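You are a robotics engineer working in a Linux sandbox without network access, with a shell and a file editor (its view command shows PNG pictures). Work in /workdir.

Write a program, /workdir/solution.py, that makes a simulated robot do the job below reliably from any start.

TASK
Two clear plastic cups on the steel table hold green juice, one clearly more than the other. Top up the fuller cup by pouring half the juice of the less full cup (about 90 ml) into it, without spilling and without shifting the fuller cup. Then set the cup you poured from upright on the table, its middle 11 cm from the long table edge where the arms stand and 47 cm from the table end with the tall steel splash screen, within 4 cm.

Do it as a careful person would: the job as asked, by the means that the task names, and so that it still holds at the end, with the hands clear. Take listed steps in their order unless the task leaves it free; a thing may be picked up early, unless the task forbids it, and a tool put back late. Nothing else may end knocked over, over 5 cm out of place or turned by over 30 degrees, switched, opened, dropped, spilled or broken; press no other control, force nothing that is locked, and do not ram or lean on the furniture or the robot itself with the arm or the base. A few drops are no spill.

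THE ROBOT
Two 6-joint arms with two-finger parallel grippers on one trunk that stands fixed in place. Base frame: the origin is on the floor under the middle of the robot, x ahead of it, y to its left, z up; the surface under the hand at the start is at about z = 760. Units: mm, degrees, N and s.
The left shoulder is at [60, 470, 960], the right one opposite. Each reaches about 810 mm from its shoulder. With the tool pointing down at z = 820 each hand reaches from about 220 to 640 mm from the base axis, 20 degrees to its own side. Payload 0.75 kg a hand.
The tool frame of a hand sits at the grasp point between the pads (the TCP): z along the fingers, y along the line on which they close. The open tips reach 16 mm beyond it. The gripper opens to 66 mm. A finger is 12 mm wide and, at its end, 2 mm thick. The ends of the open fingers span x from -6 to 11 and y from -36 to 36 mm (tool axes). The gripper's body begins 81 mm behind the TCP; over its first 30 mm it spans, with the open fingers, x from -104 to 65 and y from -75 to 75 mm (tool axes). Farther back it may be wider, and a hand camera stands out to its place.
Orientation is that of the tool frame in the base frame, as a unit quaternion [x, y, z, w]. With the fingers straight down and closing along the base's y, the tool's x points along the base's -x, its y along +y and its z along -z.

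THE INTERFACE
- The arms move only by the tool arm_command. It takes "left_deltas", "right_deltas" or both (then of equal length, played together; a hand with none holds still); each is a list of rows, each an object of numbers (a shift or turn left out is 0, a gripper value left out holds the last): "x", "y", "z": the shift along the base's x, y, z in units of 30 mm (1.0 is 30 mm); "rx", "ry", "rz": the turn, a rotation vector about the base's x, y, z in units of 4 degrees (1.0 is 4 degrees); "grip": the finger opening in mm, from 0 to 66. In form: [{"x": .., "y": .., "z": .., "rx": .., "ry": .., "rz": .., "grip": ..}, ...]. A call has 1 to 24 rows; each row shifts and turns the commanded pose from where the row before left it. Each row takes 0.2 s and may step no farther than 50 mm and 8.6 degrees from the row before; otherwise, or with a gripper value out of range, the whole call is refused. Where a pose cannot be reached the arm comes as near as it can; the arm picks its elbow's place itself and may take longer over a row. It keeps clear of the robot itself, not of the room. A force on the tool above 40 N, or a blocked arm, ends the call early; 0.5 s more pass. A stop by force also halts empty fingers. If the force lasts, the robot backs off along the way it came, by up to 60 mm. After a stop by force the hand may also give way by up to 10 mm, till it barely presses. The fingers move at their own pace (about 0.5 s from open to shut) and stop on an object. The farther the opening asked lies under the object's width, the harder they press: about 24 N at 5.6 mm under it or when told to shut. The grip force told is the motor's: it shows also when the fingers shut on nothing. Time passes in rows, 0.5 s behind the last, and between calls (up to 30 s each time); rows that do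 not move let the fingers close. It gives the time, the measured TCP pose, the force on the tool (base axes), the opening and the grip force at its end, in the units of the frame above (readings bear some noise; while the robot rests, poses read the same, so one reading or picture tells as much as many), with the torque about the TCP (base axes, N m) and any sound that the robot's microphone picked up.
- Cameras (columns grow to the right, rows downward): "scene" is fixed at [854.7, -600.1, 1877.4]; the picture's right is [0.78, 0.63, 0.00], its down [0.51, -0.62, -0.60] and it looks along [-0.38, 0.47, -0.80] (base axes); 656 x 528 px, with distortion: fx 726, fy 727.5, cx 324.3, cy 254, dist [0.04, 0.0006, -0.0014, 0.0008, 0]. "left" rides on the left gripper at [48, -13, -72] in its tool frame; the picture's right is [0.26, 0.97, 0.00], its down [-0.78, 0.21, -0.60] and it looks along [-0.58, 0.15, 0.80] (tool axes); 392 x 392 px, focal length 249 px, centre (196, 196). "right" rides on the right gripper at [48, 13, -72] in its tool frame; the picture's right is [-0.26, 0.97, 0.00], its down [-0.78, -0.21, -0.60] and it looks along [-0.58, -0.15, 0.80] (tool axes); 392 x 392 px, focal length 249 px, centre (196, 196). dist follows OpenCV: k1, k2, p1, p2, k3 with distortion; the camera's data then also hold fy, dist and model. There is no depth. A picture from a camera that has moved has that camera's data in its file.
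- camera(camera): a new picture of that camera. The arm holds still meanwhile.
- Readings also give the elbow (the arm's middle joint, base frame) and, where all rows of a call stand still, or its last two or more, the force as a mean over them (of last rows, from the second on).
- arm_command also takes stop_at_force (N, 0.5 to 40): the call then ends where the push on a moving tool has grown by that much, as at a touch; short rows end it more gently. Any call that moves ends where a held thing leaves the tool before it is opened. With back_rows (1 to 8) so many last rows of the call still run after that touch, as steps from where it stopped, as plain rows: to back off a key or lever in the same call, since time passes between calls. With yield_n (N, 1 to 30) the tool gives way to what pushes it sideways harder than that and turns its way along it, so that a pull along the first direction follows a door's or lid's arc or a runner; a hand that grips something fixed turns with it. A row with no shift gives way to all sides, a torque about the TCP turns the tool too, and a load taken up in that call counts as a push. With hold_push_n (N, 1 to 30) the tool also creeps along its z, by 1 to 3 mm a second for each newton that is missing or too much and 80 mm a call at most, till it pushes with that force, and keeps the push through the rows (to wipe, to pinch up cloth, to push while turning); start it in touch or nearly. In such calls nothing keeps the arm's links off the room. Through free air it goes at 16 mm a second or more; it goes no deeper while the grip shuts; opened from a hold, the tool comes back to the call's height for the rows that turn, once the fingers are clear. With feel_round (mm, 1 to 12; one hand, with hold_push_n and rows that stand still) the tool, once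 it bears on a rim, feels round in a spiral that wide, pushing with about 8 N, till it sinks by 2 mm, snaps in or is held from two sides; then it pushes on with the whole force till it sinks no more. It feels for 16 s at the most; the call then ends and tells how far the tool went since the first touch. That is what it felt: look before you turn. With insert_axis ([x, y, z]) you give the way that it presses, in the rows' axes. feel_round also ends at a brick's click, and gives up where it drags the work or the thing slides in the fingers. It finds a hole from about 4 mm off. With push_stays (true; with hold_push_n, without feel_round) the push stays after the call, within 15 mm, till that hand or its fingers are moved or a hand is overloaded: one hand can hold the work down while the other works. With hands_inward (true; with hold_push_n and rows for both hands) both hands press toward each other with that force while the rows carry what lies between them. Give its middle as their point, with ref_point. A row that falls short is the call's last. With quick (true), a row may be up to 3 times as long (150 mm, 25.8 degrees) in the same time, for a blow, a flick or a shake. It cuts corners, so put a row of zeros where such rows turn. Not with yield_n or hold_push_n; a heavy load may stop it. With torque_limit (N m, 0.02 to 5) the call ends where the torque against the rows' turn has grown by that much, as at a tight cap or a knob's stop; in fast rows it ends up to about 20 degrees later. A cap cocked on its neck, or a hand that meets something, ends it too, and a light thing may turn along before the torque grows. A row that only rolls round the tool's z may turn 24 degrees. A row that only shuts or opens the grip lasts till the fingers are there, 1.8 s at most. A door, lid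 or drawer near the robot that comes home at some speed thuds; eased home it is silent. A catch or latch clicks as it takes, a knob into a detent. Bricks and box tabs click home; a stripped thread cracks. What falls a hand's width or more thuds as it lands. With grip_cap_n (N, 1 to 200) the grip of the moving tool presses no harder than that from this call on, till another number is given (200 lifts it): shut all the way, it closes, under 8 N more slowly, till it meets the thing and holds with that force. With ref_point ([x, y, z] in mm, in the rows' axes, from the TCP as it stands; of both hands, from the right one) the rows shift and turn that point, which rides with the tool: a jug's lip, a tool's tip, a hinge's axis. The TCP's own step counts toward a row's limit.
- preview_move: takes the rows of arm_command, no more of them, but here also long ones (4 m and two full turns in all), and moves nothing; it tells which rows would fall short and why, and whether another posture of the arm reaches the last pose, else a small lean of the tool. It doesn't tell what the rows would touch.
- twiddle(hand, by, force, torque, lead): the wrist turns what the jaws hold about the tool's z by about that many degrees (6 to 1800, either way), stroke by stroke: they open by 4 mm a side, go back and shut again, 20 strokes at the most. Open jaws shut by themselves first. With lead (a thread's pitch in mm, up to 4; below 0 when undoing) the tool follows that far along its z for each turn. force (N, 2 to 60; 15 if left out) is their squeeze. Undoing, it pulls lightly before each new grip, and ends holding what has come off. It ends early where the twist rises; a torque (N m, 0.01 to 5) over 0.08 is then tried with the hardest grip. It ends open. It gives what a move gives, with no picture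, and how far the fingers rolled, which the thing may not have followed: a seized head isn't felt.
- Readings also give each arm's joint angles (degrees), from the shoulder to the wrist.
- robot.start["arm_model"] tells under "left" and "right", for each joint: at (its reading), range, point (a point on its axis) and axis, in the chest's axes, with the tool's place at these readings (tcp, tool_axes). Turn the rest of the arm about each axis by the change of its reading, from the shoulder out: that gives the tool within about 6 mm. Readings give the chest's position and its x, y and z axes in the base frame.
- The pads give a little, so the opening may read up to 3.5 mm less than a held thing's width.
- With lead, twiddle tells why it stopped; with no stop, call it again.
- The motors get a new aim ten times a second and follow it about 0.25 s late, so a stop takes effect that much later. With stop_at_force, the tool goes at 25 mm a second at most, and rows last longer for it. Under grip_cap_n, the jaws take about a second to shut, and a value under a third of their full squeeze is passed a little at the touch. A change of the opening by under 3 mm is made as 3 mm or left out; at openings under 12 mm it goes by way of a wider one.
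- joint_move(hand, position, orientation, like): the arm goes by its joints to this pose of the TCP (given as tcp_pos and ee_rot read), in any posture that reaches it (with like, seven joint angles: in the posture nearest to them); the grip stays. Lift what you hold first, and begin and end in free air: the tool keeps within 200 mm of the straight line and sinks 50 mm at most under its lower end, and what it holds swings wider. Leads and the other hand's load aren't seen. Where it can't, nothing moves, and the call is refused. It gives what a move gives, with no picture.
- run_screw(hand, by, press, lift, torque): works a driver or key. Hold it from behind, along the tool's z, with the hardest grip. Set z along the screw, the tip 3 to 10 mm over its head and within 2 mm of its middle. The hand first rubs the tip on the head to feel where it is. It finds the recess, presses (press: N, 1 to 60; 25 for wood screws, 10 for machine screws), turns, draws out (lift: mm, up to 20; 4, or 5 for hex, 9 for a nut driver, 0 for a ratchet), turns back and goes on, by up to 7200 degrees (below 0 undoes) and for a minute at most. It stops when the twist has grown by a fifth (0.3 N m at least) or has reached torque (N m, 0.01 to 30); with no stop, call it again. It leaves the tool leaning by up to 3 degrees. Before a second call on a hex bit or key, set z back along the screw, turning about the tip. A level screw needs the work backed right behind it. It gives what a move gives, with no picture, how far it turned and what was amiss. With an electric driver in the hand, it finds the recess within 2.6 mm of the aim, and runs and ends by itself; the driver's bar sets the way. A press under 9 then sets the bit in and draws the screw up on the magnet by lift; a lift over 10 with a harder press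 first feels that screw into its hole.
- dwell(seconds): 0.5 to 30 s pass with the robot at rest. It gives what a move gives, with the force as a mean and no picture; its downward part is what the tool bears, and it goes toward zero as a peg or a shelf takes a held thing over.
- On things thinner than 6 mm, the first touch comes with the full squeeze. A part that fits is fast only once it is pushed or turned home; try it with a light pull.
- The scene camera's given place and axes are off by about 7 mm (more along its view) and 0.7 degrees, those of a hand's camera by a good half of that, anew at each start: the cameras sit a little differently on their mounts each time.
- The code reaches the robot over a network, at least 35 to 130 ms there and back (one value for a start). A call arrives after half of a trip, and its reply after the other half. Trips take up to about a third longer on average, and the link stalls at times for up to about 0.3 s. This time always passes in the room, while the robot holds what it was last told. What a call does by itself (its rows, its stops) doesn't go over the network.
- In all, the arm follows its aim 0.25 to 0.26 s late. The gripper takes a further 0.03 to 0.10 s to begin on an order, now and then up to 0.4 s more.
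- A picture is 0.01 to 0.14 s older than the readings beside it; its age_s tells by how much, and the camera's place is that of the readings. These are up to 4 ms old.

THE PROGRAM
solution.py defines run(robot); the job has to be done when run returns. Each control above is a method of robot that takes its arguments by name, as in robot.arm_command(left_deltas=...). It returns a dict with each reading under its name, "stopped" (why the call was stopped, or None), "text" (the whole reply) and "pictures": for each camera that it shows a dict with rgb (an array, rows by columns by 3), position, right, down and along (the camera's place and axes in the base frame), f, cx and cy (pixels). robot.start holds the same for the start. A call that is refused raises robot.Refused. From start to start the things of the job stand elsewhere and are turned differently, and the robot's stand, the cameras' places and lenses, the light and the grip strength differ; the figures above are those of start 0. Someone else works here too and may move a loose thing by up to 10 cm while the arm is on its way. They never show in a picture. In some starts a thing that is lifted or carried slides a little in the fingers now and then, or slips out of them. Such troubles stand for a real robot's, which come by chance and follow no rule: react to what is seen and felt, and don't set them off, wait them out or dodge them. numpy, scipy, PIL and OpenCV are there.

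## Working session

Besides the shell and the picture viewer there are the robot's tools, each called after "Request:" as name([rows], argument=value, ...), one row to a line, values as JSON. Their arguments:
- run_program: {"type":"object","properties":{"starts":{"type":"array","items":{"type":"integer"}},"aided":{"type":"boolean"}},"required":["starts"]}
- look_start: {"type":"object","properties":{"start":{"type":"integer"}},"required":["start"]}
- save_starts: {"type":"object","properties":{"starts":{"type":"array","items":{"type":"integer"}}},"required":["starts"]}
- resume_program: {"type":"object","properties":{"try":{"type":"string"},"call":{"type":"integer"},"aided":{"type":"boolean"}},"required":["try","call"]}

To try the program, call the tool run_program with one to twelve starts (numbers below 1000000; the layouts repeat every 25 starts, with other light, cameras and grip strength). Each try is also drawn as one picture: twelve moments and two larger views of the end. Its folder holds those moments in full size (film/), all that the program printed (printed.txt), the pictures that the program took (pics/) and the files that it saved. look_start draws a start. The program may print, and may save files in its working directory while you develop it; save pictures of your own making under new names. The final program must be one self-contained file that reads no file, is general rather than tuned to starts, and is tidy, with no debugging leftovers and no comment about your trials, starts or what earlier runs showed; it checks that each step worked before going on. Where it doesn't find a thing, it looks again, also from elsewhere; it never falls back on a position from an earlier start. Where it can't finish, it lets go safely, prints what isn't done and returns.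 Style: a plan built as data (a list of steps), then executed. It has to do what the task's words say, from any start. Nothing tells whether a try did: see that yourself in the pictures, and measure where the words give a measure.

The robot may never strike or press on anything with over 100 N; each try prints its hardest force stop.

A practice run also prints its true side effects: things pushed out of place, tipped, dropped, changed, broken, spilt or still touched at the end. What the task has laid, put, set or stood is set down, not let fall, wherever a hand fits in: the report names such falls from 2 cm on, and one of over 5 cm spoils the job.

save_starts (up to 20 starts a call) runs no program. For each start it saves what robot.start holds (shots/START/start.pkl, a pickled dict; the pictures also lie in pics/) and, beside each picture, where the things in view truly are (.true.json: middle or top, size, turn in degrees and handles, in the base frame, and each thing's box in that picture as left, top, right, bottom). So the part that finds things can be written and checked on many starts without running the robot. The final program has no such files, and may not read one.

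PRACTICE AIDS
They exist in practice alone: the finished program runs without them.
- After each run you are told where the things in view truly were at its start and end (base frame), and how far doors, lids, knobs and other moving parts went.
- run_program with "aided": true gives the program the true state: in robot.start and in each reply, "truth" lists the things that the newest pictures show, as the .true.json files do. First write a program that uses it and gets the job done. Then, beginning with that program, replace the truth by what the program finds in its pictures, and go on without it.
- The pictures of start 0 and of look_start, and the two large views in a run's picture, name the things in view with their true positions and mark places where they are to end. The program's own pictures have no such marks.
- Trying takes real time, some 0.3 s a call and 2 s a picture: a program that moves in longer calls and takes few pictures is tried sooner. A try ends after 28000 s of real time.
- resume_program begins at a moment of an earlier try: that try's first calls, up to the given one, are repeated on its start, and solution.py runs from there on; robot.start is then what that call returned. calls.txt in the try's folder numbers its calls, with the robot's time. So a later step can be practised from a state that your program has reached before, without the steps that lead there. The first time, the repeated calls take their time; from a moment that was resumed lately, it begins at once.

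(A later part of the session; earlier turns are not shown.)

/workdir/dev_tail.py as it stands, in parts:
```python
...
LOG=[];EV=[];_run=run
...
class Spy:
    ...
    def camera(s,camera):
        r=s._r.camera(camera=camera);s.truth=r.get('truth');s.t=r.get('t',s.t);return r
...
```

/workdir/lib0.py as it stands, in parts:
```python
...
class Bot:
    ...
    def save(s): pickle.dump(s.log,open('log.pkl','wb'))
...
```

```bash
cd /workdir; cat src/g_sight.py src/h_table.py; cat dev_tail.py; ls runs/017_start1018 runs/017_start1018/film; cat runs/017_start1018/calls.txt | head -40
```

```text
def juice_volume(level, tilt=0.0):
    """Millilitres under a surface that meets the cup's axis at level, with the cup at this tilt."""
    z = np.linspace(0.25, CUP_H - 0.25, 250)
    radius = JUICE_R + TAPER * z
    chord = np.clip((z - level) / max(np.tan(np.radians(tilt)), 0.005) / radius, -1, 1)
    return float(np.sum(radius ** 2 * (np.arccos(chord) - chord * np.sqrt(1 - chord ** 2)))) * 0.5 / 1000


def brim_level(tilt):
    return CUP_H - (JUICE_R + TAPER * CUP_H) * np.tan(np.radians(tilt))


def level_for(volume, tilt=0.0):
    volume = np.clip(volume, 5, juice_volume(CUP_H) - 5)
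    return min(brentq(lambda level: juice_volume(level, tilt) - volume, -900, 900), brim_level(tilt))


def brim_tilt(volume):
    """The tilt at which this much juice just reaches the lip."""
    return brentq(lambda tilt: juice_volume(brim_level(tilt), tilt) - max(volume, 5), 0, 88)


class Shot(View):
    """A view whose camera's pose can be corrected: by six joint offsets, a turn and a shift on its mount."""

    def __init__(self, camera, picture, joints, errors):
        super().__init__(picture)
        self.camera, self.joints, self.told = camera, joints, (self.origin, self.axes)
        self.origin, self.axes = self.corrected(errors)

    def corrected(self, errors):
        origin, axes = self.told
        if self.joints is not None:
            (tcp, true_tcp), (tool, true_tool) = arm_pose(self.camera, [self.joints, self.joints + errors[:6]])[2:]
            change = true_tool @ tool.T
            origin, axes = true_tcp + change @ (origin - tcp), change @ axes
        return origin + axes @ errors[9:], axes @ turned(errors[6:9])


class Sighting:
    """A standing cup in a shot, kept in the camera's frame. Sightings with one label are of a cup that stayed put."""

    labels = count()

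    def __init__(self, shot, cup):
        self.shot, self.level, self.quality, self.doubt = shot, cup.level, quality(cup), np.max(cup.doubt[3:5])
        self.offset, self.axis = (cup.foot + 90 * cup.axis - shot.origin) @ shot.axes, cup.axis @ shot.axes
        self.label = next(self.labels)

    @property
    def middle(self):
        return self.shot.origin + self.shot.axes @ self.offset

    @property
    def place(self):
        return self.middle[:2]

    @property
    def cup(self):
        axis = self.shot.axes @ self.axis
        return Cup(self.middle - 90 * axis, axis, self.level)

    def misfit(self, origin, axes, place):
        """How far it is from standing upright at that place, seen from that pose, in units of its own scatter."""
        miss = origin + axes @ self.offset - [*place, TABLE_Z + 90]
        distance = np.linalg.norm(self.offset)
        ray = axes @ self.offset / distance
        return np.r_[(miss - (miss @ ray) * ray) / 1.5, miss @ ray / (1 + distance / 110),
                     (axes @ self.axis)[:2] / np.radians(0.5 + self.doubt)]


class Calibration:
    """Errors of the arms and cameras, from the rule that cups stand upright and still on the table."""

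    CAMERAS = SIDES + ("scene",)
    SPREAD = np.r_[np.tile(np.repeat([0.5, 1.9, 0.35, 2.5], 3), 2), np.ones(6), np.repeat(0.5, 3), 5, 5, 9]

    def __init__(self):
        self.errors = dict(zip(self.CAMERAS, np.zeros((3, 12))))
        self.sightings, self.places = [], {}

    def solve(self):
        """Fit the errors. A sighting that does not fit its fellows is of a cup that was moved, and is set apart."""
        while self.sightings:
            misses = self.adjust()
            if misses.max() < 6:
                return
            worst = self.sightings[np.argmax(misses)]
            if sum(sighting.label == worst.label for sighting in self.sightings) > 1:
                worst.label = next(Sighting.labels)
            else:
                self.sightings.remove(worst)

    def adjust(self):
        places = {sighting.label: sighting.place for sighting in self.sightings}
        shots = list({id(sighting.shot): sighting.shot for sighting in self.sightings}.values())

        def misfit(x):
            errors, at = dict(zip(self.CAMERAS, x[:36].reshape(3, 12))), dict(zip(places, x[36:].reshape(-1, 2)))
            poses = {shot: shot.corrected(errors[shot.camera]) for shot in shots}
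            misses = [sighting.misfit(*poses[sighting.shot], at[sighting.label]) for sighting in self.sightings]
            return np.concatenate([x[:36] / self.SPREAD, *misses])

        fit = least_squares(misfit, np.concatenate([*self.errors.values(), *places.values()]),
                            loss="soft_l1", f_scale=2.0, max_nfev=15, ftol=1e-3)
        self.errors = dict(zip(self.CAMERAS, fit.x[:36].reshape(3, 12)))
        self.places = dict(zip(places, fit.x[36:].reshape(-1, 2)))
        for shot in shots:
            self.correct(shot)
        return np.linalg.norm(fit.fun[36:].reshape(-1, 6)[:, :4], axis=1)

    def correct(self, shot):
        shot.origin, shot.axes = shot.corrected(self.errors[shot.camera])


def looking(side, eyes, target, row, picture_down=UP):
    """Postures that put the hand's camera at each eye, with the target in the picture's middle column at row."""
    ray = unit(target - eyes)
    right = unit(np.cross(picture_down, ray))
    camera = np.stack([right, np.cross(ray, right), ray], -1) @ rot("x", np.degrees(np.arctan((row - 196) / 249)))
    place, axes = camera_mount(side)
    tool = camera @ axes.T
    return joints_for(side, eyes - tool @ place, tool)


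def behind_fingers(side, u, v):
    """Whether the open fingers may cover these pixels of their hand's camera."""
    u = u if side == "left" else 392 - u
    near_finger = (v > 106) & (u < 134 - 0.5 * np.maximum(v - 155, 0))
    far_finger = (u > 254 + 0.13 * (v - 170)) & (v > 148 + 0.3 * (u - 260))
    return near_finger | far_finger


def in_sight(side, q, points, hiders):
    """For each posture and point: whether the hand's camera sees it, past its own fingers and the balls."""
    _, _, tcp, tool = arm_pose(side, q)
    place, axes = camera_mount(side)
    eyes = tcp + tool @ place
    rays = points - eyes[:, None]
    local = rays @ (tool @ axes)
    u, v = np.moveaxis(196 + 249 * local[..., :2] / np.maximum(local[..., 2:], 1), -1, 0)
    seen = (np.abs(u - 196) < 180) & (np.abs(v - 196) < 180) & ~behind_fingers(side, u, v)
    centres = hiders[0] - eyes[:, None]
    along = unit(rays) @ np.swapaxes(centres, 1, 2)
    across = np.sum(centres ** 2, -1)[:, None] - along ** 2
    in_front = (along > 0) & (along < np.linalg.norm(rays, axis=-1)[..., None])
    return seen & ~np.any(in_front & (across < hiders[1] ** 2), -1)


def cup_marks(foot, axis, heights=(0, 60, CUP_H)):
    """Points round a cup, to judge a view by."""
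    angle, height = grid(np.arange(8) * np.pi / 4, heights).T
    return Cup(foot, axis).points(WALL_R + TAPER * height, angle, height)


def join_balls(*sets):
    flat = [(centres.reshape(-1, 3), np.broadcast_to(radii, centres.shape[:-1]).ravel()) for centres, radii in sets]
    return np.concatenate([centres for centres, _ in flat]), np.concatenate([radii for _, radii in flat])


def cup_balls(place):
    return CUP_BALLS[:, :3] + [place[0], place[1], TABLE_Z], CUP_BALLS[:, 3]


# The three lines that meet at the table's corner by the screen: near edge, foot of the screen, its upright edge.
CORNER_LINES = np.array([(0, -240, 0), (170, 0, 0), (0, 0, 300)], float)


def grain(shot):
    """For each pixel, the way that edges run there, as a doubled angle, and how clear they are, up to 1."""
    image = cv2.GaussianBlur(np.sqrt(shot.rgb + 10), (0, 0), 0.7)
    dx, dy = cv2.Sobel(image, -1, 1, 0) / 8, cv2.Sobel(image, -1, 0, 1) / 8
    xx, yy, xy = (cv2.GaussianBlur(term.sum(2), (0, 0), 1.3) for term in (dx * dx, dy * dy, dx * dy))
    field = np.dstack([yy - xx, -2 * xy]) / (xx + yy + 0.06)[..., None]
    if shot.camera in SIDES:
        v, u = np.indices(xx.shape)
        field[behind_fingers(shot.camera, u, v)] = 0
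    field[[0, -1]] = field[:, [0, -1]] = 0
    return field.astype(np.float32)


def find_corner(shot, guess, span, step=3.0):
    """The table's corner within span of the guess, and how well the picture shows it, from 0 to 1."""
    field = grain(shot)
    corners = grid(np.arange(-span[0], span[0], step), np.arange(-span[1], span[1], step), [TABLE_Z]) + [*guess, 0]
    start = shot.project(corners)
    shares = np.linspace(0.08, 1, 20)[:, None]
    scores = np.ones(len(corners))
    for line in CORNER_LINES:
        reach = shot.project(corners + line) - start
        best = np.zeros(len(corners))
        for turn in np.arange(-5.0, 5.1, 1.0):
            arm = reach @ rot("z", turn)[:2, :2]
            pixels = start[:, None] + shares * arm[:, None]
            doubled = 2 * np.arctan2(arm[:, 1:], arm[:, :1])
            a, b = (shot.sample(field[..., k], pixels) for k in (0, 1))
            along, across = a * np.cos(doubled) + b * np.sin(doubled), b * np.cos(doubled) - a * np.sin(doubled)
            best = np.maximum(best, np.maximum(along - 1.5 * np.abs(across), 0).mean(1) * (1 - 0.004 * turn ** 2))
        scores *= best
    k = np.argmax(scores)
    return corners[k], scores[k] ** (1 / 3)


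import pickle as _pk, time as _tm, traceback as _tb
LOG=[];EV=[];_run=run
np.set_printoptions(precision=1,suppress=True,linewidth=200)
def tcups(r): return [(t['centre'],t.get('tilt')) for t in (r.truth or []) if t['name']=='plastic cup' and t['centre'][0]<720 and t['centre'][1]<330][:2]
def ev(*a): EV.append(' '.join(str(x) for x in a))
class Spy:
    def __init__(s,r): s._r=r;s.start=r.start;s.Refused=r.Refused;s.truth=r.start.get('truth');s.t=0;s.fmax=0;s.step=''
    def camera(s,camera):
        r=s._r.camera(camera=camera);s.truth=r.get('truth');s.t=r.get('t',s.t);return r
    def arm_command(s,**k):
        r=s._r.arm_command(**k);s.t=r['t'];s.last=r
        s.fmax=max(s.fmax,*(np.linalg.norm(r[h+'_contact_force']) for h in SIDES))
        s.el=min(getattr(s,'el',99),*(abs(r[h+'_joint angles'][3]) for h in SIDES))
        if 'sound' in r['text'] or r['stopped']: ev('TEXT',s.t,r['stopped'],[l for l in r['text'].split('\n') if 'sound' in l])
        return r
def _wrap(cls,name,after):
    f=getattr(cls,name)
    def g(self,*a,**k):
        r=f(self,*a,**k);after(self,r,*a,**k);return r
    setattr(cls,name,g)
def _shot(j,s,*a,**k):
    LOG.append(dict(step=j.robot.step,cam=s.camera,t=j.robot.t,truth=tcups(j.robot),joints=s.joints,told=s.told,pic=dict(rgb=s.rgb.astype(np.uint8),position=s.origin,right=s.axes[:,0],down=s.axes[:,1],along=s.axes[:,2],f=s.focal[0],fy=s.focal[1],cx=s.centre[0]+.5,cy=s.centre[1]+.5,dist=s.dist),held=j.held if getattr(j,'hold',None) else None))
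    ev(' shot',len(LOG)-1,s.camera,'t%.0f'%j.robot.t,tcups(j.robot))
_wrap(Cell,'shot',_shot)
_wrap(Cell,'scan',lambda j,r,s,*a:ev('  scan',s.camera,[(x.middle,'L%.1f q%.2f'%(x.level,x.quality)) for x in r]))
_wrap(Job,'find_held',lambda j,c,shot,wide,least=0:ev('  held',j.held[0]+62.5*j.held[1][:,2],'tilt %.1f'%angle_between(j.held[1][:,2],UP),c and (c.mouth-j.held[0]-CUP_H*j.held[1][:,2],'a%.0f d%.1f L%.1f q%.2f'%(shot.aside(c.mouth,j.held[0]+CUP_H*j.held[1][:,2]),angle_between(c.axis,j.held[1][:,2]),c.level,quality(c))),'gap',j.arms[j.hold.side]['finger_gap'],'poured %.0f'%j.poured))
_wrap(Job,'move_cup',lambda j,r,f,*a,**k:ev('  low %.0f'%(f[0][2]-760),j.held[0],j.arms[j.hold.side]['contact_force']) if j.robot.step=='set down' else None)
_fc=fit_cup
def fit_cup(v,g,up=None,loose=(30.,6.,30.),*a):
    c=_fc(v,g,up,loose,*a)
    if loose==(6,1.5,5): ev('  near',c.mouth-g.mouth,c.support*100)
    return c
def _step(st):
    def act(j):
        j.robot.step=st.name;ev('STEP',st.name,'t%.0f'%j.robot.t);t=_tm.process_time()
        try: st.action(j)
        except Failed as e: ev('FAILED',e);raise
        ev(' ok cpu%.1f'%(_tm.process_time()-t),{'find the table':lambda:j.corner_estimates(),'confirm the table':lambda:(j.corner_estimates(),j.corner),'reach':lambda:(j.pinch.side,j.grasp_heading,'pitch %.0f'%angle_between(j.pinch.axes[:,2],-UP)),'grasp':lambda:j.arms[j.pinch.side]['finger_gap'],'carry':lambda:j.way,'bring':lambda:j.way}.get(st.name,lambda:'')())
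    return st._replace(action=act)
PLAN=[_step(s) for s in PLAN]
def run(robot):
    robot=Spy(robot)
    try: _run(robot)
    finally:
        ev('fmax %.0f el %.0f'%(robot.fmax,robot.el));open('ev.txt','w').write('\n'.join(EV).replace('array','').replace('np.float64','')+'\n');_pk.dump(LOG,open('log.pkl','wb'))
runs/017_start1018:
calls.txt
film
film.png
pics
printed.txt
solution.py

runs/017_start1018/film:
00_0s.png
01_12s.png
02_40s.png
03_57s.png
04_68s.png
05_81s.png
06_86s.png
07_98s.png
08_111s.png
09_124s.png
10_140s.png
11_155s.png
1 3.5 s arm_command
2 6.9 s arm_command
3 7.0 s camera
4 12.1 s arm_command
5 15.6 s arm_command
6 15.7 s camera
7 27.5 s arm_command
8 31.8 s arm_command
9 31.9 s camera
10 40.1 s arm_command
11 45.6 s arm_command
12 45.6 s camera
13 57.2 s arm_command
14 60.2 s arm_command
15 60.2 s camera
16 62.3 s arm_command
17 64.1 s arm_command
18 64.9 s arm_command
19 65.0 s camera
20 67.2 s arm_command
21 68.0 s arm_command
22 68.8 s arm_command
23 70.0 s arm_command
24 71.6 s arm_command
25 72.3 s arm_command
26 73.1 s arm_command
27 77.3 s arm_command
28 80.6 s arm_command
29 80.7 s camera
30 84.8 s arm_command
31 85.6 s arm_command
32 86.4 s arm_command
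33 87.4 s arm_command
34 88.0 s camera
35 90.5 s arm_command
36 91.3 s arm_command
37 92.1 s arm_command
38 92.9 s arm_command
39 93.7 s arm_command
40 94.7 s arm_command
```

```bash
cd /workdir; sed -n 40,200p src/j_pour.py
```

```text
    @property
    def source_levels(self):
        level = level_for(self.remainder)
        return level - (25 if self.pours and not self.topped_up else 9), level + 9

    @property
    def receiver_levels(self):
        most = level_for(juice_volume(self.receiver.level) + self.volume) if self.pours else self.receiver.level
        return self.receiver.level - 6, most + 6

    @property
    def goal(self):
        """The place asked for, shifted within its tolerance if the fuller cup stands too near."""
        goal = self.corner + GOAL
        away = goal - self.receiver.place
        return goal + unit(away) * np.clip(125 - np.linalg.norm(away), 0, 0.6 * GOAL_TOLERANCE)

    @property
    def stopovers(self):
        """Free places for taking the cup anew, those nearest to the arm by the fuller cup first."""
        shoulder = min(SHOULDER.values(), key=lambda shoulder: apart(shoulder, self.receiver.place))
        places = [*(self.goal + 60 * rot("z", np.arange(0, 360, 30))[:, :2, 0]), self.source.place]
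        free = [place for place in places if apart(place, self.receiver.place) > 130 and place[0] > self.corner[0] + 55]
        return sorted(free, key=lambda place: apart(place, shoulder)) + [self.source.place]

    @property
    def wanted_room(self):
        """A first grasp has to leave fair room for the pour, as a second one may do better."""
        return LEAST_ROOM if self.stops else FAIR_ROOM

    def confirm_table(self):
        """With the arms calibrated, two looks at the corner have to agree closely."""
        self.find_table(30.0)

    def choose_grasp(self):
        """A grasp for all that is left to do, or else one for taking the cup to a stopover."""
        options = [(self.goal, plan_rest, LEAST_ROOM) if self.topped_up else (self.goal, plan_pour, self.wanted_room)]
        options += [(place, plan_rest, LEAST_ROOM) for place in self.stopovers if apart(place, self.source.place) > 30]
        options += [] if self.topped_up else [(self.goal, plan_pour, LEAST_ROOM)]
        for place, plan_next, least_room in options:
            plan = plan_grasp(self.source.place, place, self.receiver.place, self.blocks,
                              plan_next, least_room, self.hand_costs)
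            if plan is not None:
                return plan
        self.source.lost = True
        raise Failed("no grasp leaves room for the job")

    def reach(self):
        """Choose a grasp, bring that hand over the less full cup, and see that the cup is still there."""
        if self.source.lost:
            first = SIDES[0] if self.pinch is None else self.pinch.side
            self.locate(self.source, self.source_levels, (first, other_side(first)) * 2)
        self.pinch, self.grasp_heading = self.choose_grasp()
        side, pose = self.pinch.side, standing(self.source.place, self.grasp_heading)
        over = self.pinch.joints(*pose, STAND_OFF)
        self.park(self.observer, join_balls(arm_balls(side, over), self.pinch.balls(*pose)))
        self.go(side, [over], within=4)
        shot = self.shot(side)
        sighting = self.spot(shot, self.source, self.source_levels)
        if sighting is None:
            self.source.lost = True
            raise Failed("the less full cup is not where it was")
        if self.note(self.source, sighting) > 10:
            raise Failed("the less full cup stands elsewhere than thought")

    def grasp(self):
        """Pinch the cup's rim, with a last look before the fingers go astride it."""
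        side, axes = self.pinch.side, rot("z", self.grasp_heading)
        arm, foot = self.arms[side], self.source.seen.middle - 90 * UP
        self.near_cup, self.in_place = side, False
        arm.grip(46)
        tcp, tool = self.pinch.tool(foot, axes)
        arm.follow(arm.straight(tcp - (BITE + 28) * tool[:, 2], tool), (12, 3), within=2)
        guess = Cup(foot, UP, level_for(self.remainder))
        shot = self.shot(side)
        fits = [fit_cup(shot, guess, None, (6, 1.5, 5), reaches)
                for reaches in ((5, 4, 3, 2, 2), (14, 9, 6, 4, 3, 2, 2))]
        cup = max(fits, key=lambda cup: cup.support[RIM])
        if cup.support[RIM] < 0.35 or np.linalg.norm(cup.mouth - guess.mouth) > 12:
            raise Failed("the cup's rim is not under the fingers")
        arm.follow(arm.straight(*self.pinch.tool(cup.mouth - CUP_H * UP, axes)), (12, 3), within=2)
        arm.grip(0)
        if not 1.5 < arm["finger_gap"] < 17:
            raise Failed("the fingers did not close on the rim")
        self.hold = self.pinch

    def move_cup(self, feet, axes, pace, within=None, rest=0):
        self.move_holding(self.hold.joints(feet, axes), pace, within, rest)

    def move_holding(self, path, pace, within=None, rest=0):
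        self.arms[self.hold.side].follow(path, pace, within, rest)
        if not self.holding():
            raise Failed("the cup has slipped out of the fingers")

    def holding(self):
        return self.hold is not None and self.arms[self.hold.side]["finger_gap"] > 1.0

    def held_at(self):
        """Place and heading of the held cup."""
        foot, axes = self.held
        return foot[:2], np.degrees(np.arctan2(axes[1, 0], axes[0, 0]))

    def raise_to(self, height, within=4):
        place, heading = self.held_at()
        feet = between(self.held[0], [*place, TABLE_Z + height], 6)
        self.move_cup(feet[1:], rot("z", np.full(5, heading)), (10, 3), within)

    def lift(self):
        """Lift the cup just clear of the table, so that it has not far to fall if it slips."""
        self.raise_to(HEIGHTS[0])
        self.hold = self.pinch.hanging()

    def take_to(self, place, way):
        """Carry the cup to over a place, and set it straight on the way."""
        if abs(self.held[0][2] - TABLE_Z - way.height) > 12:
            self.raise_to(way.height)
        path = self.hold.joints(*carrying(*self.held_at(), place, way))
        path += between(self.arms[self.hold.side].joints - path[0], np.zeros(6), len(path))
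        self.move_holding(path, (14, 4), within=4)

    def swept(self, place, way):
        """Balls of the arm and the cup on a carry, rise and descent included."""
        feet, axes = carrying(*self.held_at(), place, way)
        ends = [self.hold.balls(*standing(place, way.heading, height)) for height in (0, way.height / 2)]
        return join_balls(self.hold.balls(feet, axes), *ends)

    def held_scene(self, foot, axes, weight):
        centres, radii = self.hold.balls(foot, axes)
        arm = centres[FINGER_BALLS:-len(CUP_BALLS)], radii[FINGER_BALLS:-len(CUP_BALLS)] - 6
        return cup_marks(foot, axes[:, 2]), weight, join_balls(arm, cup_balls(self.receiver.place))

    def receiver_scene(self, foot, axes, weight):
        centres, radii = self.hold.balls(foot, axes)
        return cup_marks([*self.receiver.place, TABLE_Z], UP), weight, (centres, radii - 6)

    def find_held(self, shot, wide, least=0.45):
        """The held cup in a shot, or None. A wide search also finds it when it has swung in the fingers."""
        foot, axes = self.held
        level = level_for(self.remainder, angle_between(axes[:, 2], UP))
        guess, pivot = Cup(foot, axes[:, 2], level), self.arms[self.hold.side].pose[0]

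        def merit(cup):
            return quality(cup) - 0.03 * np.clip(abs(cup.level - level) - (3 if self.tilt < 50 else 12), 0, 5)

        near = fit_cup(shot, guess, UP, (4.0, 2.0, 10.0))
        cups = search_cups(shot, guess, grid(*[np.arange(-21, 22, 3.0)] * 3), [level], 4, UP, (6.0, 3.0, 15.0))
        if wide and max(map(merit, cups + [near])) < 0.65:
            for swing in (-24, -16, -8, 8, 16, 24):
                turn = turned(swing * axes[:, 0])
                cups += search_cups(shot, Cup(pivot + turn @ (foot - pivot), turn @ axes[:, 2]),
                                    grid(*[np.arange(-20, 21, 4.0)] * 3), [level], 2, UP, (8.0, 6.0, 20.0))
        cups = [cup for cup in cups if merit(cup) > merit(near) + 0.1 and apart(cup.mouth, guess.mouth) < 35]
        cup = max(cups, key=merit, default=near)
        return cup if merit(cup) > least and cup.support[RIM] > 0.25 else None

    def see_held(self, shot):
        """Find the held cup and take in how it sits in the hand, trusting the picture less along its line of sight."""
        cup = self.find_held(shot, wide=self.tilt == 0)
        if cup is not None:
            foot, axes = self.held
            tcp, tool = self.arms[self.hold.side].pose
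```

View /workdir/runs/017_start1018/film.png

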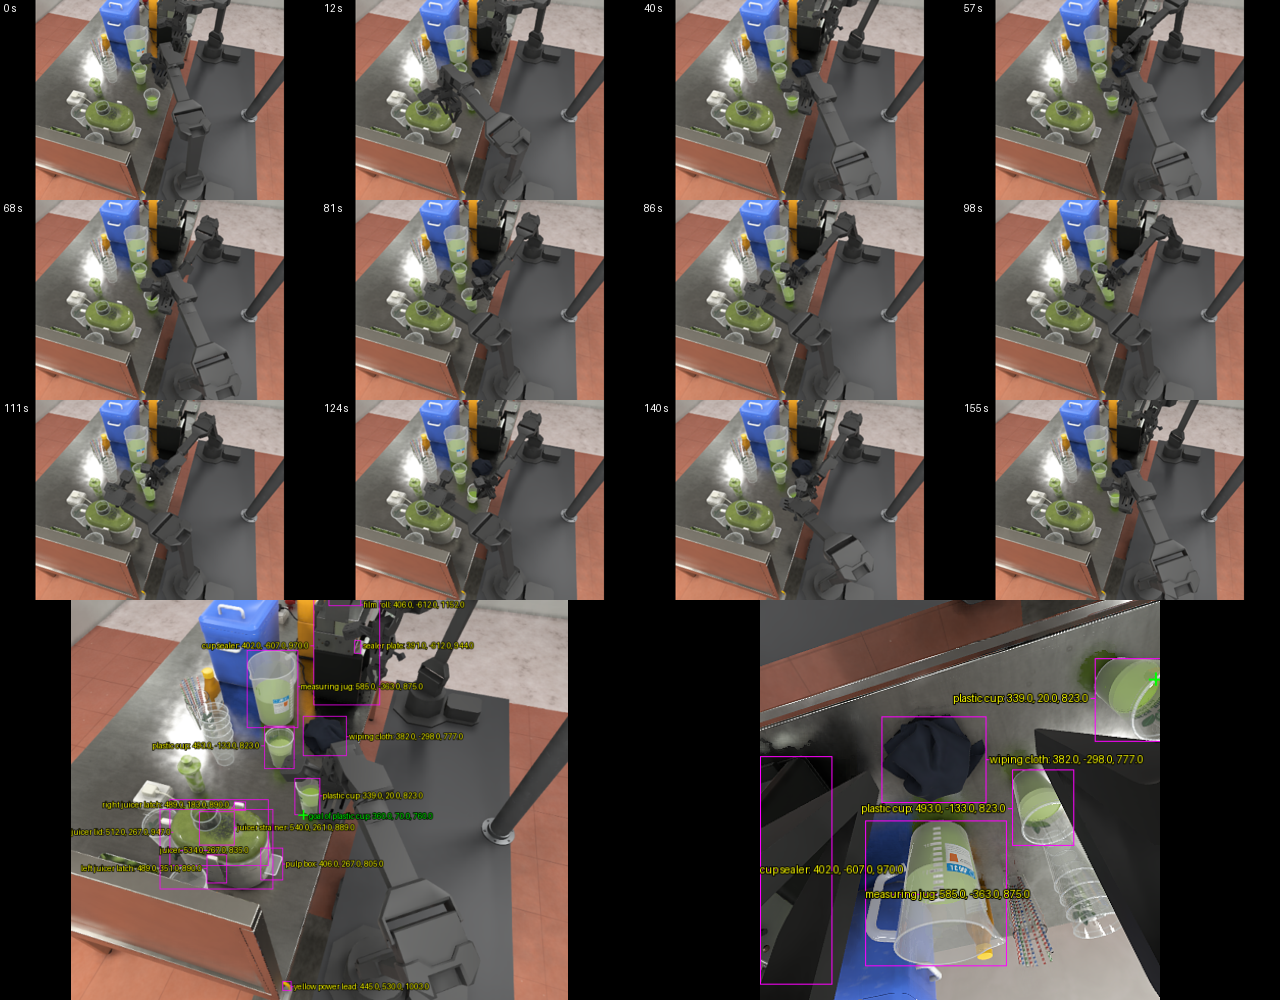

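```bash
cd /workdir; python - <<'E'
s=open('dev_tail.py').read()
if 'CALL' not in s:
    s=s.replace("        if 'sound' in r['text']","        h=list(k)[0].split('_')[0];CALLS.append('%s t%.1f %s n%d q%s F%s tcp%s %s'%(s.step,r['t'],h,len(k[h+'_deltas']),np.array(r[h+'_joint angles']),np.array(r[h+'_contact_force']),np.array(r[h+'_tcp_pos']),'STOP' if r['stopped'] else ''))\n        if 'sound' in r['text']")
    s=s.replace("LOG=[];EV=[];","LOG=[];EV=[];CALLS=[];")
    s=s.replace("_pk.dump(LOG,","open('cl.txt','w').write('\\n'.join(CALLS));_pk.dump(LOG,")
    open('dev_tail.py','w').write(s)
E
cat src/*.py dev_tail.py > solution.py; python -c "import solution"
```

```text
(no output)
```

Request:
run_program(starts=[1018], aided=true)

```text
start 1018: the program ran to its end; ended at 176 s after 86 calls; force stops 0; side effects: none; picture: runs/018_start1018/film.png
truly, at the start (base frame, mm): plastic cup middle [353.0, 48.0, 823.0], turned 113.0 degrees; plastic cup middle [493.0, -133.0, 823.0], turned 68.0 degrees; steel table top [560.0, 0.0, 760.0], turned -90.0 degrees; right juicer latch middle [489.0, 183.0, 890.0], turned to 0.0 degrees (shut 0.0, open 28.0); juicer lid middle [512.0, 267.0, 947.0], turned -90.0 degrees; pulp box middle [406.0, 267.0, 805.0], turned -90.0 degrees; pulp lump middle [405.0, 271.0, 792.0], turned 99.0 degrees; juicer strainer middle [540.0, 261.0, 889.0], turned -90.0 degrees; left juicer latch middle [489.0, 351.0, 890.0], turned to 0.0 degrees (shut 0.0, open 28.0); juicer middle [534.0, 267.0, 835.0], turned -90.0 degrees; wiping cloth middle [382.0, -298.0, 777.0], its own corners [[401.0, -363.0, 761.0], [460.0, -290.0, 763.0], [374.0, -202.0, 761.0], [334.0, -320.0, 761.0]], 23% lying open
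truly, at the end (base frame, mm): plastic cup middle [372.0, 73.0, 823.0], turned 164.0 degrees; plastic cup middle [493.0, -133.0, 823.0], turned 68.0 degrees; steel table top [560.0, 0.0, 760.0], turned -90.0 degrees; juicer lid middle [512.0, 267.0, 947.0], turned -90.0 degrees; right juicer latch middle [489.0, 183.0, 890.0], turned to 0.0 degrees (shut 0.0, open 28.0); pulp lump middle [408.0, 251.0, 795.0], turned 160.0 degrees; left juicer latch middle [489.0, 351.0, 890.0], turned to 0.0 degrees (shut 0.0, open 28.0); pulp lump middle [405.0, 271.0, 792.0], turned 99.0 degrees; pulp box middle [406.0, 267.0, 805.0], turned -90.0 degrees; wiping cloth middle [382.0, -298.0, 777.0], its own corners [[401.0, -363.0, 761.0], [460.0, -290.0, 763.0], [374.0, -202.0, 761.0], [334.0, -320.0, 761.0]], 23% lying open; pulp lump middle [409.0, 250.0, 779.0], turned -39.0 degrees; pulp lump middle [408.0, 279.0, 780.0], turned -89.0 degrees; pulp lump middle [437.0, 279.0, 797.0], turned -149.0 degrees; pulp lump middle [438.0, 249.0, 789.0], turned -108.0 degrees; yellow power lead middle [445.0, 530.0, 1003.0]; juicer strainer middle [540.0, 261.0, 889.0], turned -90.0 degrees
truly, parts that move: right juicer latch turns from 0 (shut) to 28 (open) degrees: 0 at the start, 0 to 0 on the way, 0 at the end; left juicer latch turns from 0 (shut) to 28 (open) degrees: 0 at the start, 0 to 0 on the way, 0 at the end; juicer speed dial turns from 0 (shut) to 90 (open) degrees: 0 at the start, 0 to 0 on the way, 0 at the end; film roll turns from 0 (shut) to 360 (open) degrees: -0 at the start, -0 to -0 on the way, -0 at the end; tool drawer slides from 0 (shut) to 340 (open) mm: 0 at the start, 0 to 0 on the way, 0 at the end
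poured 88 ml of 172 ml
the cup stands 3 mm from its place
```

```bash
cd /workdir; sed -n 12,60p runs/018_start1018/cl.txt; grep -v "shot\|scan" runs/018_start1018/ev.txt | cut -c1-200| head -50
```

```text
grasp t60.9 right n6 q[ 73.9  29.    0.   88.9 -46.7  35.5  58.4] F[ -5.7 -17.    2.6] tcp[298.9  53.4 907. ] 
grasp t61.7 right n1 q[ 73.8  29.2   0.   88.3 -46.7  35.4  58.5] F[ -4.9 -13.1   2.6] tcp[300.5  56.2 909. ] 
grasp t62.5 right n1 q[ 73.8  29.3   0.   88.2 -47.   35.1  57.8] F[ -6.2 -14.4   1.3] tcp[301.2  57.  909.2] 
grasp t63.4 right n1 q[ 73.7  29.4   0.   88.  -45.8  35.1  57. ] F[ -4.9 -18.6   0.2] tcp[299.8  57.7 908. ] 
grasp t64.2 right n1 q[ 74.1  29.4   0.   89.  -47.1  34.9  58.9] F[1.8 6.5 4.9] tcp[297.1  55.4 902.9] 
grasp t65.0 right n1 q[ 74.2  29.4   0.   88.5 -46.8  35.8  58.2] F[ -3.5 -16.2  -1.6] tcp[296.9  55.7 905.5] 
grasp t67.5 right n7 q[ 71.   38.6   0.   80.1 -46.3  32.6  56.2] F[ -4.9 -17.4   3.5] tcp[331.4  80.6 867.2] 
grasp t68.3 right n1 q[ 71.4  38.9   0.   79.8 -47.   32.8  57. ] F[ -3.5 -10.1   4.4] tcp[330.   82.4 866.7] 
grasp t69.1 right n1 q[ 71.6  38.9   0.   80.3 -47.7  32.5  57. ] F[0.8 6.2 5.1] tcp[327.7  82.2 864.7] 
grasp t69.9 right n1 q[ 71.5  38.9   0.   80.4 -46.9  32.4  57. ] F[ 0.5 14.   7.2] tcp[327.2  81.2 863.1] 
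grasp t70.7 right n1 q[ 71.4  38.9   0.   80.4 -46.5  32.4  56.9] F[-4.1  3.   6.1] tcp[327.3  80.9 862.7] 
grasp t71.5 right n1 q[ 71.2  38.9   0.   80.4 -46.4  32.4  56.8] F[-2.2  7.3  7.4] tcp[328.8  80.3 862.8] 
grasp t72.6 right n2 q[ 70.7  38.4   0.   80.4 -46.4  33.   55.6] F[-2.6 -2.1 12.7] tcp[334.7  76.4 867.2] 
lift t74.2 right n5 q[ 70.   36.2   0.   79.7 -42.   35.8  51.6] F[ -0.9  -2.  -12.9] tcp[339.8  69.8 886.5] 
lift t75.0 right n1 q[ 70.6  35.7   0.   79.5 -42.8  35.4  51.5] F[-0.1 -1.2 -9. ] tcp[335.5  75.4 895. ] 
carry t79.1 left n15 q[ 37.9  -5.7   0.   95.3  20.5  77.1 -24.9] F[-9.3  7.4 -4.7] tcp[ 314.5  185.7 1084.6] 
carry t82.5 left n14 q[ 24.7  14.3   0.   89.4  38.7  62.6 -90.2] F[-1.2  0.8  3.4] tcp[ 449.4  168.8 1008.7] 
carry t86.6 right n11 q[ 64.4  37.9   0.   72.6 -39.8  56.8  67.8] F[-11.1 -21.3  -2.1] tcp[403.   -2.4 896.4] 
pour t87.4 right n1 q[ 64.4  38.2   0.   72.1 -39.8  57.5  67.8] F[ -8.2 -16.6  -1.6] tcp[403.6  -3.2 896.5] 
pour t92.3 right n11 q[51.6 29.3  0.  73.9 -5.9 52.9 43.7] F[14.  17.6 -1.4] tcp[428.5 -32.2 941.9] 
pour t96.0 right n10 q[39.6 28.1  0.  72.  24.4 59.7 24.2] F[-12.   -8.6  -2.4] tcp[446.8 -57.8 971.6] 
pour t100.8 right n15 q[36.3 33.7  0.  63.9 31.8 69.6 20.8] F[-21.5 -14.5  -7.4] tcp[454.3 -58.4 970.3] 
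pour t104.2 right n14 q[33.1 35.3  0.  63.6 40.2 72.  17.2] F[-20.1 -12.7  -4.7] tcp[459.6 -63.  971.6] 
pour t107.4 right n9 q[32.3 35.2  0.  64.8 42.8 72.6 16.1] F[5.  3.2 3.9] tcp[457.1 -65.7 970.6] 
pour t108.2 right n1 q[32.2 35.3  0.  64.5 43.1 72.6 16.6] F[-18.9 -11.4  -5.4] tcp[458.5 -64.9 971.9] 
pour t111.4 right n9 q[31.7 35.7  0.  63.2 44.7 73.  15.7] F[-13.4  -7.4  -2. ] tcp[462.9 -62.9 979.2] 
pour t112.2 right n1 q[31.7 36.   0.  63.8 44.7 73.5 15.9] F[2.4 2.3 3.7] tcp[459.9 -64.6 973.2] 
pour t115.1 right n8 q[30.9 36.8  0.  63.7 46.2 74.8 15.2] F[-16.1  -9.3  -3.4] tcp[459.8 -68.6 969. ] 
pour t116.0 right n1 q[30.8 36.4  0.  63.7 46.9 74.2 15.2] F[14.8  9.5 -3.9] tcp[461.8 -66.6 974.1] 
pour t118.5 right n8 q[30.3 36.8  0.  63.9 48.6 74.9 14.4] F[-7.7 -3.1  0.5] tcp[461.8 -68.  973.9] 
pour t121.5 right n8 q[29.5 37.6  0.  62.9 50.7 76.1 13.7] F[-21.2 -10.5  -3.8] tcp[465.1 -68.8 977.6] 
pour t124.4 right n8 q[28.9 38.2  0.  62.3 51.7 77.  13.7] F[-19.8  -9.9  -3.6] tcp[467.2 -71.  976.8] 
pour t127.0 right n6 q[28.8 38.4  0.  63.1 52.1 77.1 13.4] F[2.  2.4 3.1] tcp[465.2 -71.9 972. ] 
pour t129.3 right n5 q[28.7 38.4  0.  63.5 52.3 77.  13.4] F[7.5 4.1 3.7] tcp[464.7 -72.5 969.7] 
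pour t130.1 right n1 q[28.6 38.5  0.  62.4 52.7 77.3 13.4] F[-21.4 -10.1  -4.4] tcp[467.1 -70.7 976.7] 
pour t134.6 right n18 q[37.7 32.5  0.  65.1 29.3 67.9 22.1] F[17.7 11.9 -0.3] tcp[449.6 -55.1 972. ] 
pour t139.0 right n19 q[ 62.5  40.6   0.   64.1 -28.8  65.   57.3] F[-10.6 -23.8  -2. ] tcp[401.4  -2.7 898.5] 
bring t144.1 right n21 q[ 62.1  37.3   0.   70.2   5.9  45.5 -32.6] F[-11.7 -21.3  -1.9] tcp[330.8  72.6 894.9] 
set down t148.5 left n19 q[ 55.2 -10.2   0.  104.8  -3.   69.7  -3.5] F[  8.9 -12.    5.4] tcp[ 272.7  180.8 1049.7] 
set down t152.8 left n18 q[ 90.4   2.9   0.  121.8 -50.6  56.3  95.6] F[-0.9 -1.1  6.3] tcp[186.2 116.3 936.4] 
set down t155.5 right n8 q[ 62.9  44.4   0.   56.3   1.5  62.3 -29.4] F[-13.4 -26.4  -2.8] tcp[331.8  71.7 886.8] 
set down t157.1 right n2 q[ 63.5  45.1   0.   56.   -0.6  61.5 -27.7] F[-12.4 -24.1  -1.3] tcp[332.9  73.6 880.6] 
set down t158.1 right n2 q[ 63.5  45.5   0.   56.5  -0.6  61.2 -28.4] F[1.7 2.3 3.5] tcp[332.4  72.6 873.9] 
set down t158.9 right n1 q[ 63.6  45.5   0.   58.   -0.6  59.6 -28.6] F[5.2 9.6 4.1] tcp[331.3  71.5 866.6] 
set down t159.7 right n1 q[ 63.6  45.6   0.   57.5  -0.6  59.6 -28.2] F[-11.1 -22.5  -0.9] tcp[332.4  73.8 869.1] 
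set down t160.5 right n1 q[ 63.6  45.6   0.   57.4  -0.6  59.5 -28.2] F[-11.1 -22.3  -1.3] tcp[332.6  74.3 869.5] 
set down t161.5 right n2 q[ 63.6  45.9   0.   57.6  -0.7  58.9 -28.1] F[ 8.9 18.  12.7] tcp[332.4  74.7 865.6] 
set down t163.5 right n2 q[ 63.6  45.9   0.   57.6  -0.6  58.8 -28.2] F[ 6.4 10.8  2.5] tcp[332.6  75.  865.8] 
set down t166.1 right n10 q[ 63.7  36.8   0.   60.6  -0.7  65.  -27.8] F[11.4 24.1  0.2] tcp[321.   53.7 935. ] 
STEP find the table t0
 ok cpu2.3 [([252., 531.]), ([267., 564.])]
STEP find the cups t15
 ok cpu15.6 
STEP confirm the table t43
 ok cpu0.0 ([([253. , 538.3]), ([260.6, 544.3])], ([256.8, 541.3]))
STEP reach t43
 ok cpu4.5 ('right', (-45.0), 'pitch 42')
STEP grasp t57
  near [ 0.8  0.7 -0.2] [83.3  0.   0.  43.1 63.4]
  near [ 1.   0.7 -0.2] [83.3  0.   0.  43.1 63.4]
 ok cpu0.3 10.1
STEP lift t73
 ok cpu0.0 
STEP carry t75
 ok cpu1.8 Way(merit=(34.13486105466856), room=(41.4708423715185), heading=(-45.0), height=30.0, bow=0, lip=40.0)
STEP pour t87
  held [403.8 -42.  852.6] tilt 0.2 (([-3.1,  3.3, -1.9]), 'a5 d2.7 L53.2 q0.63') gap 7.0 poured 0
  held [413.3 -53.6 891.7] tilt 24.6 (([5.4, 9.3, 3.4]), 'a5 d4.6 L50.0 q0.58') gap 4.8 poured 0
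  held [413.3 -53.6 891.7] tilt 24.6 (([5.4, 9.3, 3.4]), 'a5 d4.6 L50.0 q0.58') gap 4.8 poured 0
  held [425.9 -65.4 922.2] tilt 44.4 (([-4.4, -5.8, -3.8]), 'a5 d5.2 L49.3 q0.82') gap 4.8 poured 0
  held [425.9 -65.4 922.2] tilt 44.4 (([-4.4, -5.8, -3.8]), 'a5 d5.2 L49.3 q0.82') gap 4.8 poured 0
  held [427.7 -65.6 923.1] tilt 58.5 (([-0.5, -3.6,  0.3]), 'a1 d1.3 L41.7 q0.71') gap 4.8 poured 1
  held [424.6 -65.9 925.3] tilt 61.5 (([ 0.2, -2.2,  0.1]), 'a1 d1.5 L40.0 q0.76') gap 4.8 poured 0
  held [425.2 -64.7 926.7] tilt 63.0 (([-0.2, -2.2,  0.2]), 'a1 d1.5 L37.7 q0.73') gap 4.8 poured 4
  held [426.7 -65.2 929.4] tilt 65.2 (([-0.3, -0.2,  0.7]), 'a1 d1.6 L29.9 q0.82') gap 4.8 poured 22
  held [425.3 -65.4 929.4] tilt 66.9 (([ 0.1, -1.7,  0.6]), 'a1 d1.6 L22.4 q0.81') gap 4.8 poured 37
  held [427.7 -64.9 933.5] tilt 68.9 (([ 0.3, -1.8,  1.2]), 'a2 d1.5 L12.0 q0.69') gap 4.6 poured 59
  held [429.4 -66.4 934.5] tilt 70.2 (([-0.1, -1.4,  0. ]), 'a0 d1.5 L-0.2 q0.70') gap 4.6 poured 71
  held [426.7 -67.7 929.9] tilt 70.7 (([-0.2, -2.9,  0.3]), 'a1 d1.3 L-5.4 q0.75') gap 4.6 poured 79
 ok cpu10.2 
STEP check the pour t139
  held [401.6 -41.7 852.7] tilt 0.9 (([0.8, 4.3, 0.2]), 'a1 d0.9 L28.2 q0.67') gap 4.3 poured 88
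 ok cpu0.3 
STEP bring t139
 ok cpu0.0 Way(merit=(38.740449264425266), room=(41.00707168074493), heading=(30.0), height=30.0, bow=0, lip=0.0)
STEP set down t144
  held [371.   70.1 853.4] tilt 0.4 (([-2.5, -3.3, -0.7]), 'a4 d10.9 L27.2 q0.66') gap 2.9 poured 88
  low 20 [368.4  69.  779.9] [-13.4, -26.4, -2.8]
  held [368.4  68.9 842.4] tilt 0.1 (([ 1.2, -0.8, -0.2]), 'a0 d2.1 L27.6 q0.73') gap 2.9 poured 88
  low 13 [370.7  70.9 776. ] [-12.4, -24.1, -1.3]
  low 9 [369.8  68.6 768.9] [1.7, 2.3, 3.5]
  low 6 [368.5  68.1 761.5] [5.2, 9.6, 4.1]
  low 3 [369.5  70.5 763.5] [-11.1, -22.5, -0.9]
  low 0 [370.   71.5 764.2] [-11.1, -22.3, -1.3]
  low -3 [370.8  72.  760.5] [8.9, 18.0, 12.7]
 ok cpu1.1 
STEP check the place t168
 ok cpu0.6 
STEP clear the hands t172
```

```bash
cd /workdir; cat > solution.py <<'E'
def run(robot):
    s=robot.start
    for k in ('t','right_tcp_pos','right_ee_rot','right_contact_force','right_ft_torque','right_joint angles','right_finger_gap','stopped'): print(k,s.get(k))
    print([(t['centre'],t.get('tilt')) for t in (s.get('truth') or []) if t['name']=='plastic cup'])
    r=robot.camera(camera='left');print([(t['centre'],t.get('tilt')) for t in (r.get('truth') or []) if t['name']=='plastic cup'])
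    r=robot.camera(camera='scene')
E
```

```text
(no output)
```

Request:
resume_program(try="runs/017_start1018", call=32, aided=true)

```text
start 1018: the program ran to its end; ended at 87 s after 2 calls; force stops 0; side effects: cup is still touched; picture: runs/019_start1018/film.png
truly, at the start (base frame, mm): plastic cup middle [353.0, 48.0, 823.0], turned 113.0 degrees; plastic cup middle [493.0, -133.0, 823.0], turned 68.0 degrees; steel table top [560.0, 0.0, 760.0], turned -90.0 degrees; right juicer latch middle [489.0, 183.0, 890.0], turned to 0.0 degrees (shut 0.0, open 28.0); juicer lid middle [512.0, 267.0, 947.0], turned -90.0 degrees; pulp box middle [406.0, 267.0, 805.0], turned -90.0 degrees; pulp lump middle [405.0, 271.0, 792.0], turned 99.0 degrees; juicer strainer middle [540.0, 261.0, 889.0], turned -90.0 degrees; left juicer latch middle [489.0, 351.0, 890.0], turned to 0.0 degrees (shut 0.0, open 28.0); juicer middle [534.0, 267.0, 835.0], turned -90.0 degrees; wiping cloth middle [382.0, -298.0, 777.0], its own corners [[401.0, -363.0, 761.0], [460.0, -290.0, 763.0], [374.0, -202.0, 761.0], [334.0, -320.0, 761.0]], 23% lying open
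truly, at the end (base frame, mm): plastic cup middle [397.0, -15.0, 829.0], turned 83.0 degrees; plastic cup middle [493.0, -133.0, 823.0], turned 68.0 degrees; steel table top [560.0, 0.0, 760.0], turned -90.0 degrees; right juicer latch middle [489.0, 183.0, 890.0], turned to 0.0 degrees (shut 0.0, open 28.0); juicer lid middle [512.0, 267.0, 947.0], turned -90.0 degrees; juicer strainer middle [540.0, 261.0, 889.0], turned -90.0 degrees; left juicer latch middle [489.0, 351.0, 890.0], turned to 0.0 degrees (shut 0.0, open 28.0); juicer middle [534.0, 267.0, 835.0], turned -90.0 degrees; pulp box middle [406.0, 267.0, 805.0], turned -90.0 degrees; plastic cup middle [685.0, -86.0, 914.0], turned 75.0 degrees; plastic cup middle [685.0, -86.0, 884.0], turned 75.0 degrees; juicer speed dial middle [633.0, 323.0, 830.0], turned to 0.0 degrees (shut 0.0, open 90.0); plastic cup middle [685.0, -86.0, 853.0], turned 75.0 degrees; plastic cup middle [685.0, -86.0, 823.0], turned 75.0 degrees; plastic cup middle [541.0, 404.0, 823.0], turned 110.0 degrees; plastic cup middle [693.0, 267.0, 823.0], turned 90.0 degrees
truly, parts that move: right juicer latch turns from 0 (shut) to 28 (open) degrees: 0 at the start, 0 to 0 on the way, 0 at the end; left juicer latch turns from 0 (shut) to 28 (open) degrees: 0 at the start, 0 to 0 on the way, 0 at the end; juicer speed dial turns from 0 (shut) to 90 (open) degrees: 0 at the start, 0 to 0 on the way, 0 at the end; film roll turns from 0 (shut) to 360 (open) degrees: -0 at the start, -0 to -0 on the way, -0 at the end
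t 86.4
right_tcp_pos [406.8, -0.8, 912.3]
right_ee_rot [-0.118, 0.935, -0.021, 0.333]
right_contact_force [3.6, 12.4, 26.8]
right_ft_torque [0.67, 0.11, 0.12]
right_joint angles [64.3, 36.9, 0.0, 71.8, -40.6, 57.3, 68.3]
right_finger_gap 6.7
stopped None
[([397.0, -15.0, 829.0], 28), ([493.0, -133.0, 823.0], 0), ([685.0, -86.0, 914.0], 0), ([685.0, -86.0, 884.0], 0), ([685.0, -86.0, 853.0], 0), ([685.0, -86.0, 823.0], 0), ([541.0, 404.0, 823.0], 0)]
[([397.0, -15.0, 829.0], 28), ([493.0, -133.0, 823.0], 0), ([685.0, -86.0, 914.0], 0), ([685.0, -86.0, 884.0], 0), ([685.0, -86.0, 853.0], 0), ([685.0, -86.0, 823.0], 0), ([541.0, 404.0, 823.0], 0), ([693.0, 267.0, 823.0], 0)]
```

```bash
cd /workdir; cat src/*.py > solution.py; ls runs | tail -3; ls runs/017_start1018/pics
```

```text
017_start1024
018_start1018
019_start1018
000_left.json
000_left.png
000_right.json
000_right.png
000_scene.json
000_scene.png
004_left.json
004_left.png
008_left.json
008_left.png
012_left.json
012_left.png
017_right.json
017_right.png
021_right.json
021_right.png
026_right.json
026_right.png
039_left.json
039_left.png
045_left.json
045_left.png
053_left.json
053_left.png
059_left.json
059_left.png
067_left.json
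067_left.png
090_left.json
090_left.png
093_left.json
093_left.png
```

```bash
cd /workdir; python - <<'E'
from PIL import Image
d='runs/017_start1018/pics/'
ims=[Image.open(d+f).convert('RGB').resize((588,588)) for f in ['039_left.png','045_left.png','067_left.png']]
m=Image.new('RGB',(588*3,588))
for i,im in enumerate(ims): m.paste(im,(588*i,0))
m.save('pics/m.png')
E
cat > peek.py <<'E'
def run(robot):
    s=robot.start
    print([s.get(k) for k in ('t','right_tcp_pos','right_contact_force','right_joint angles','right_finger_gap','right_grasp_force')])
    r=robot.camera(camera='scene');print([(t['centre'],t.get('tilt')) for t in (r.get('truth') or []) if t['name']=='plastic cup'][:2])
E
cp peek.py solution.py
```

```text
(no output)
```

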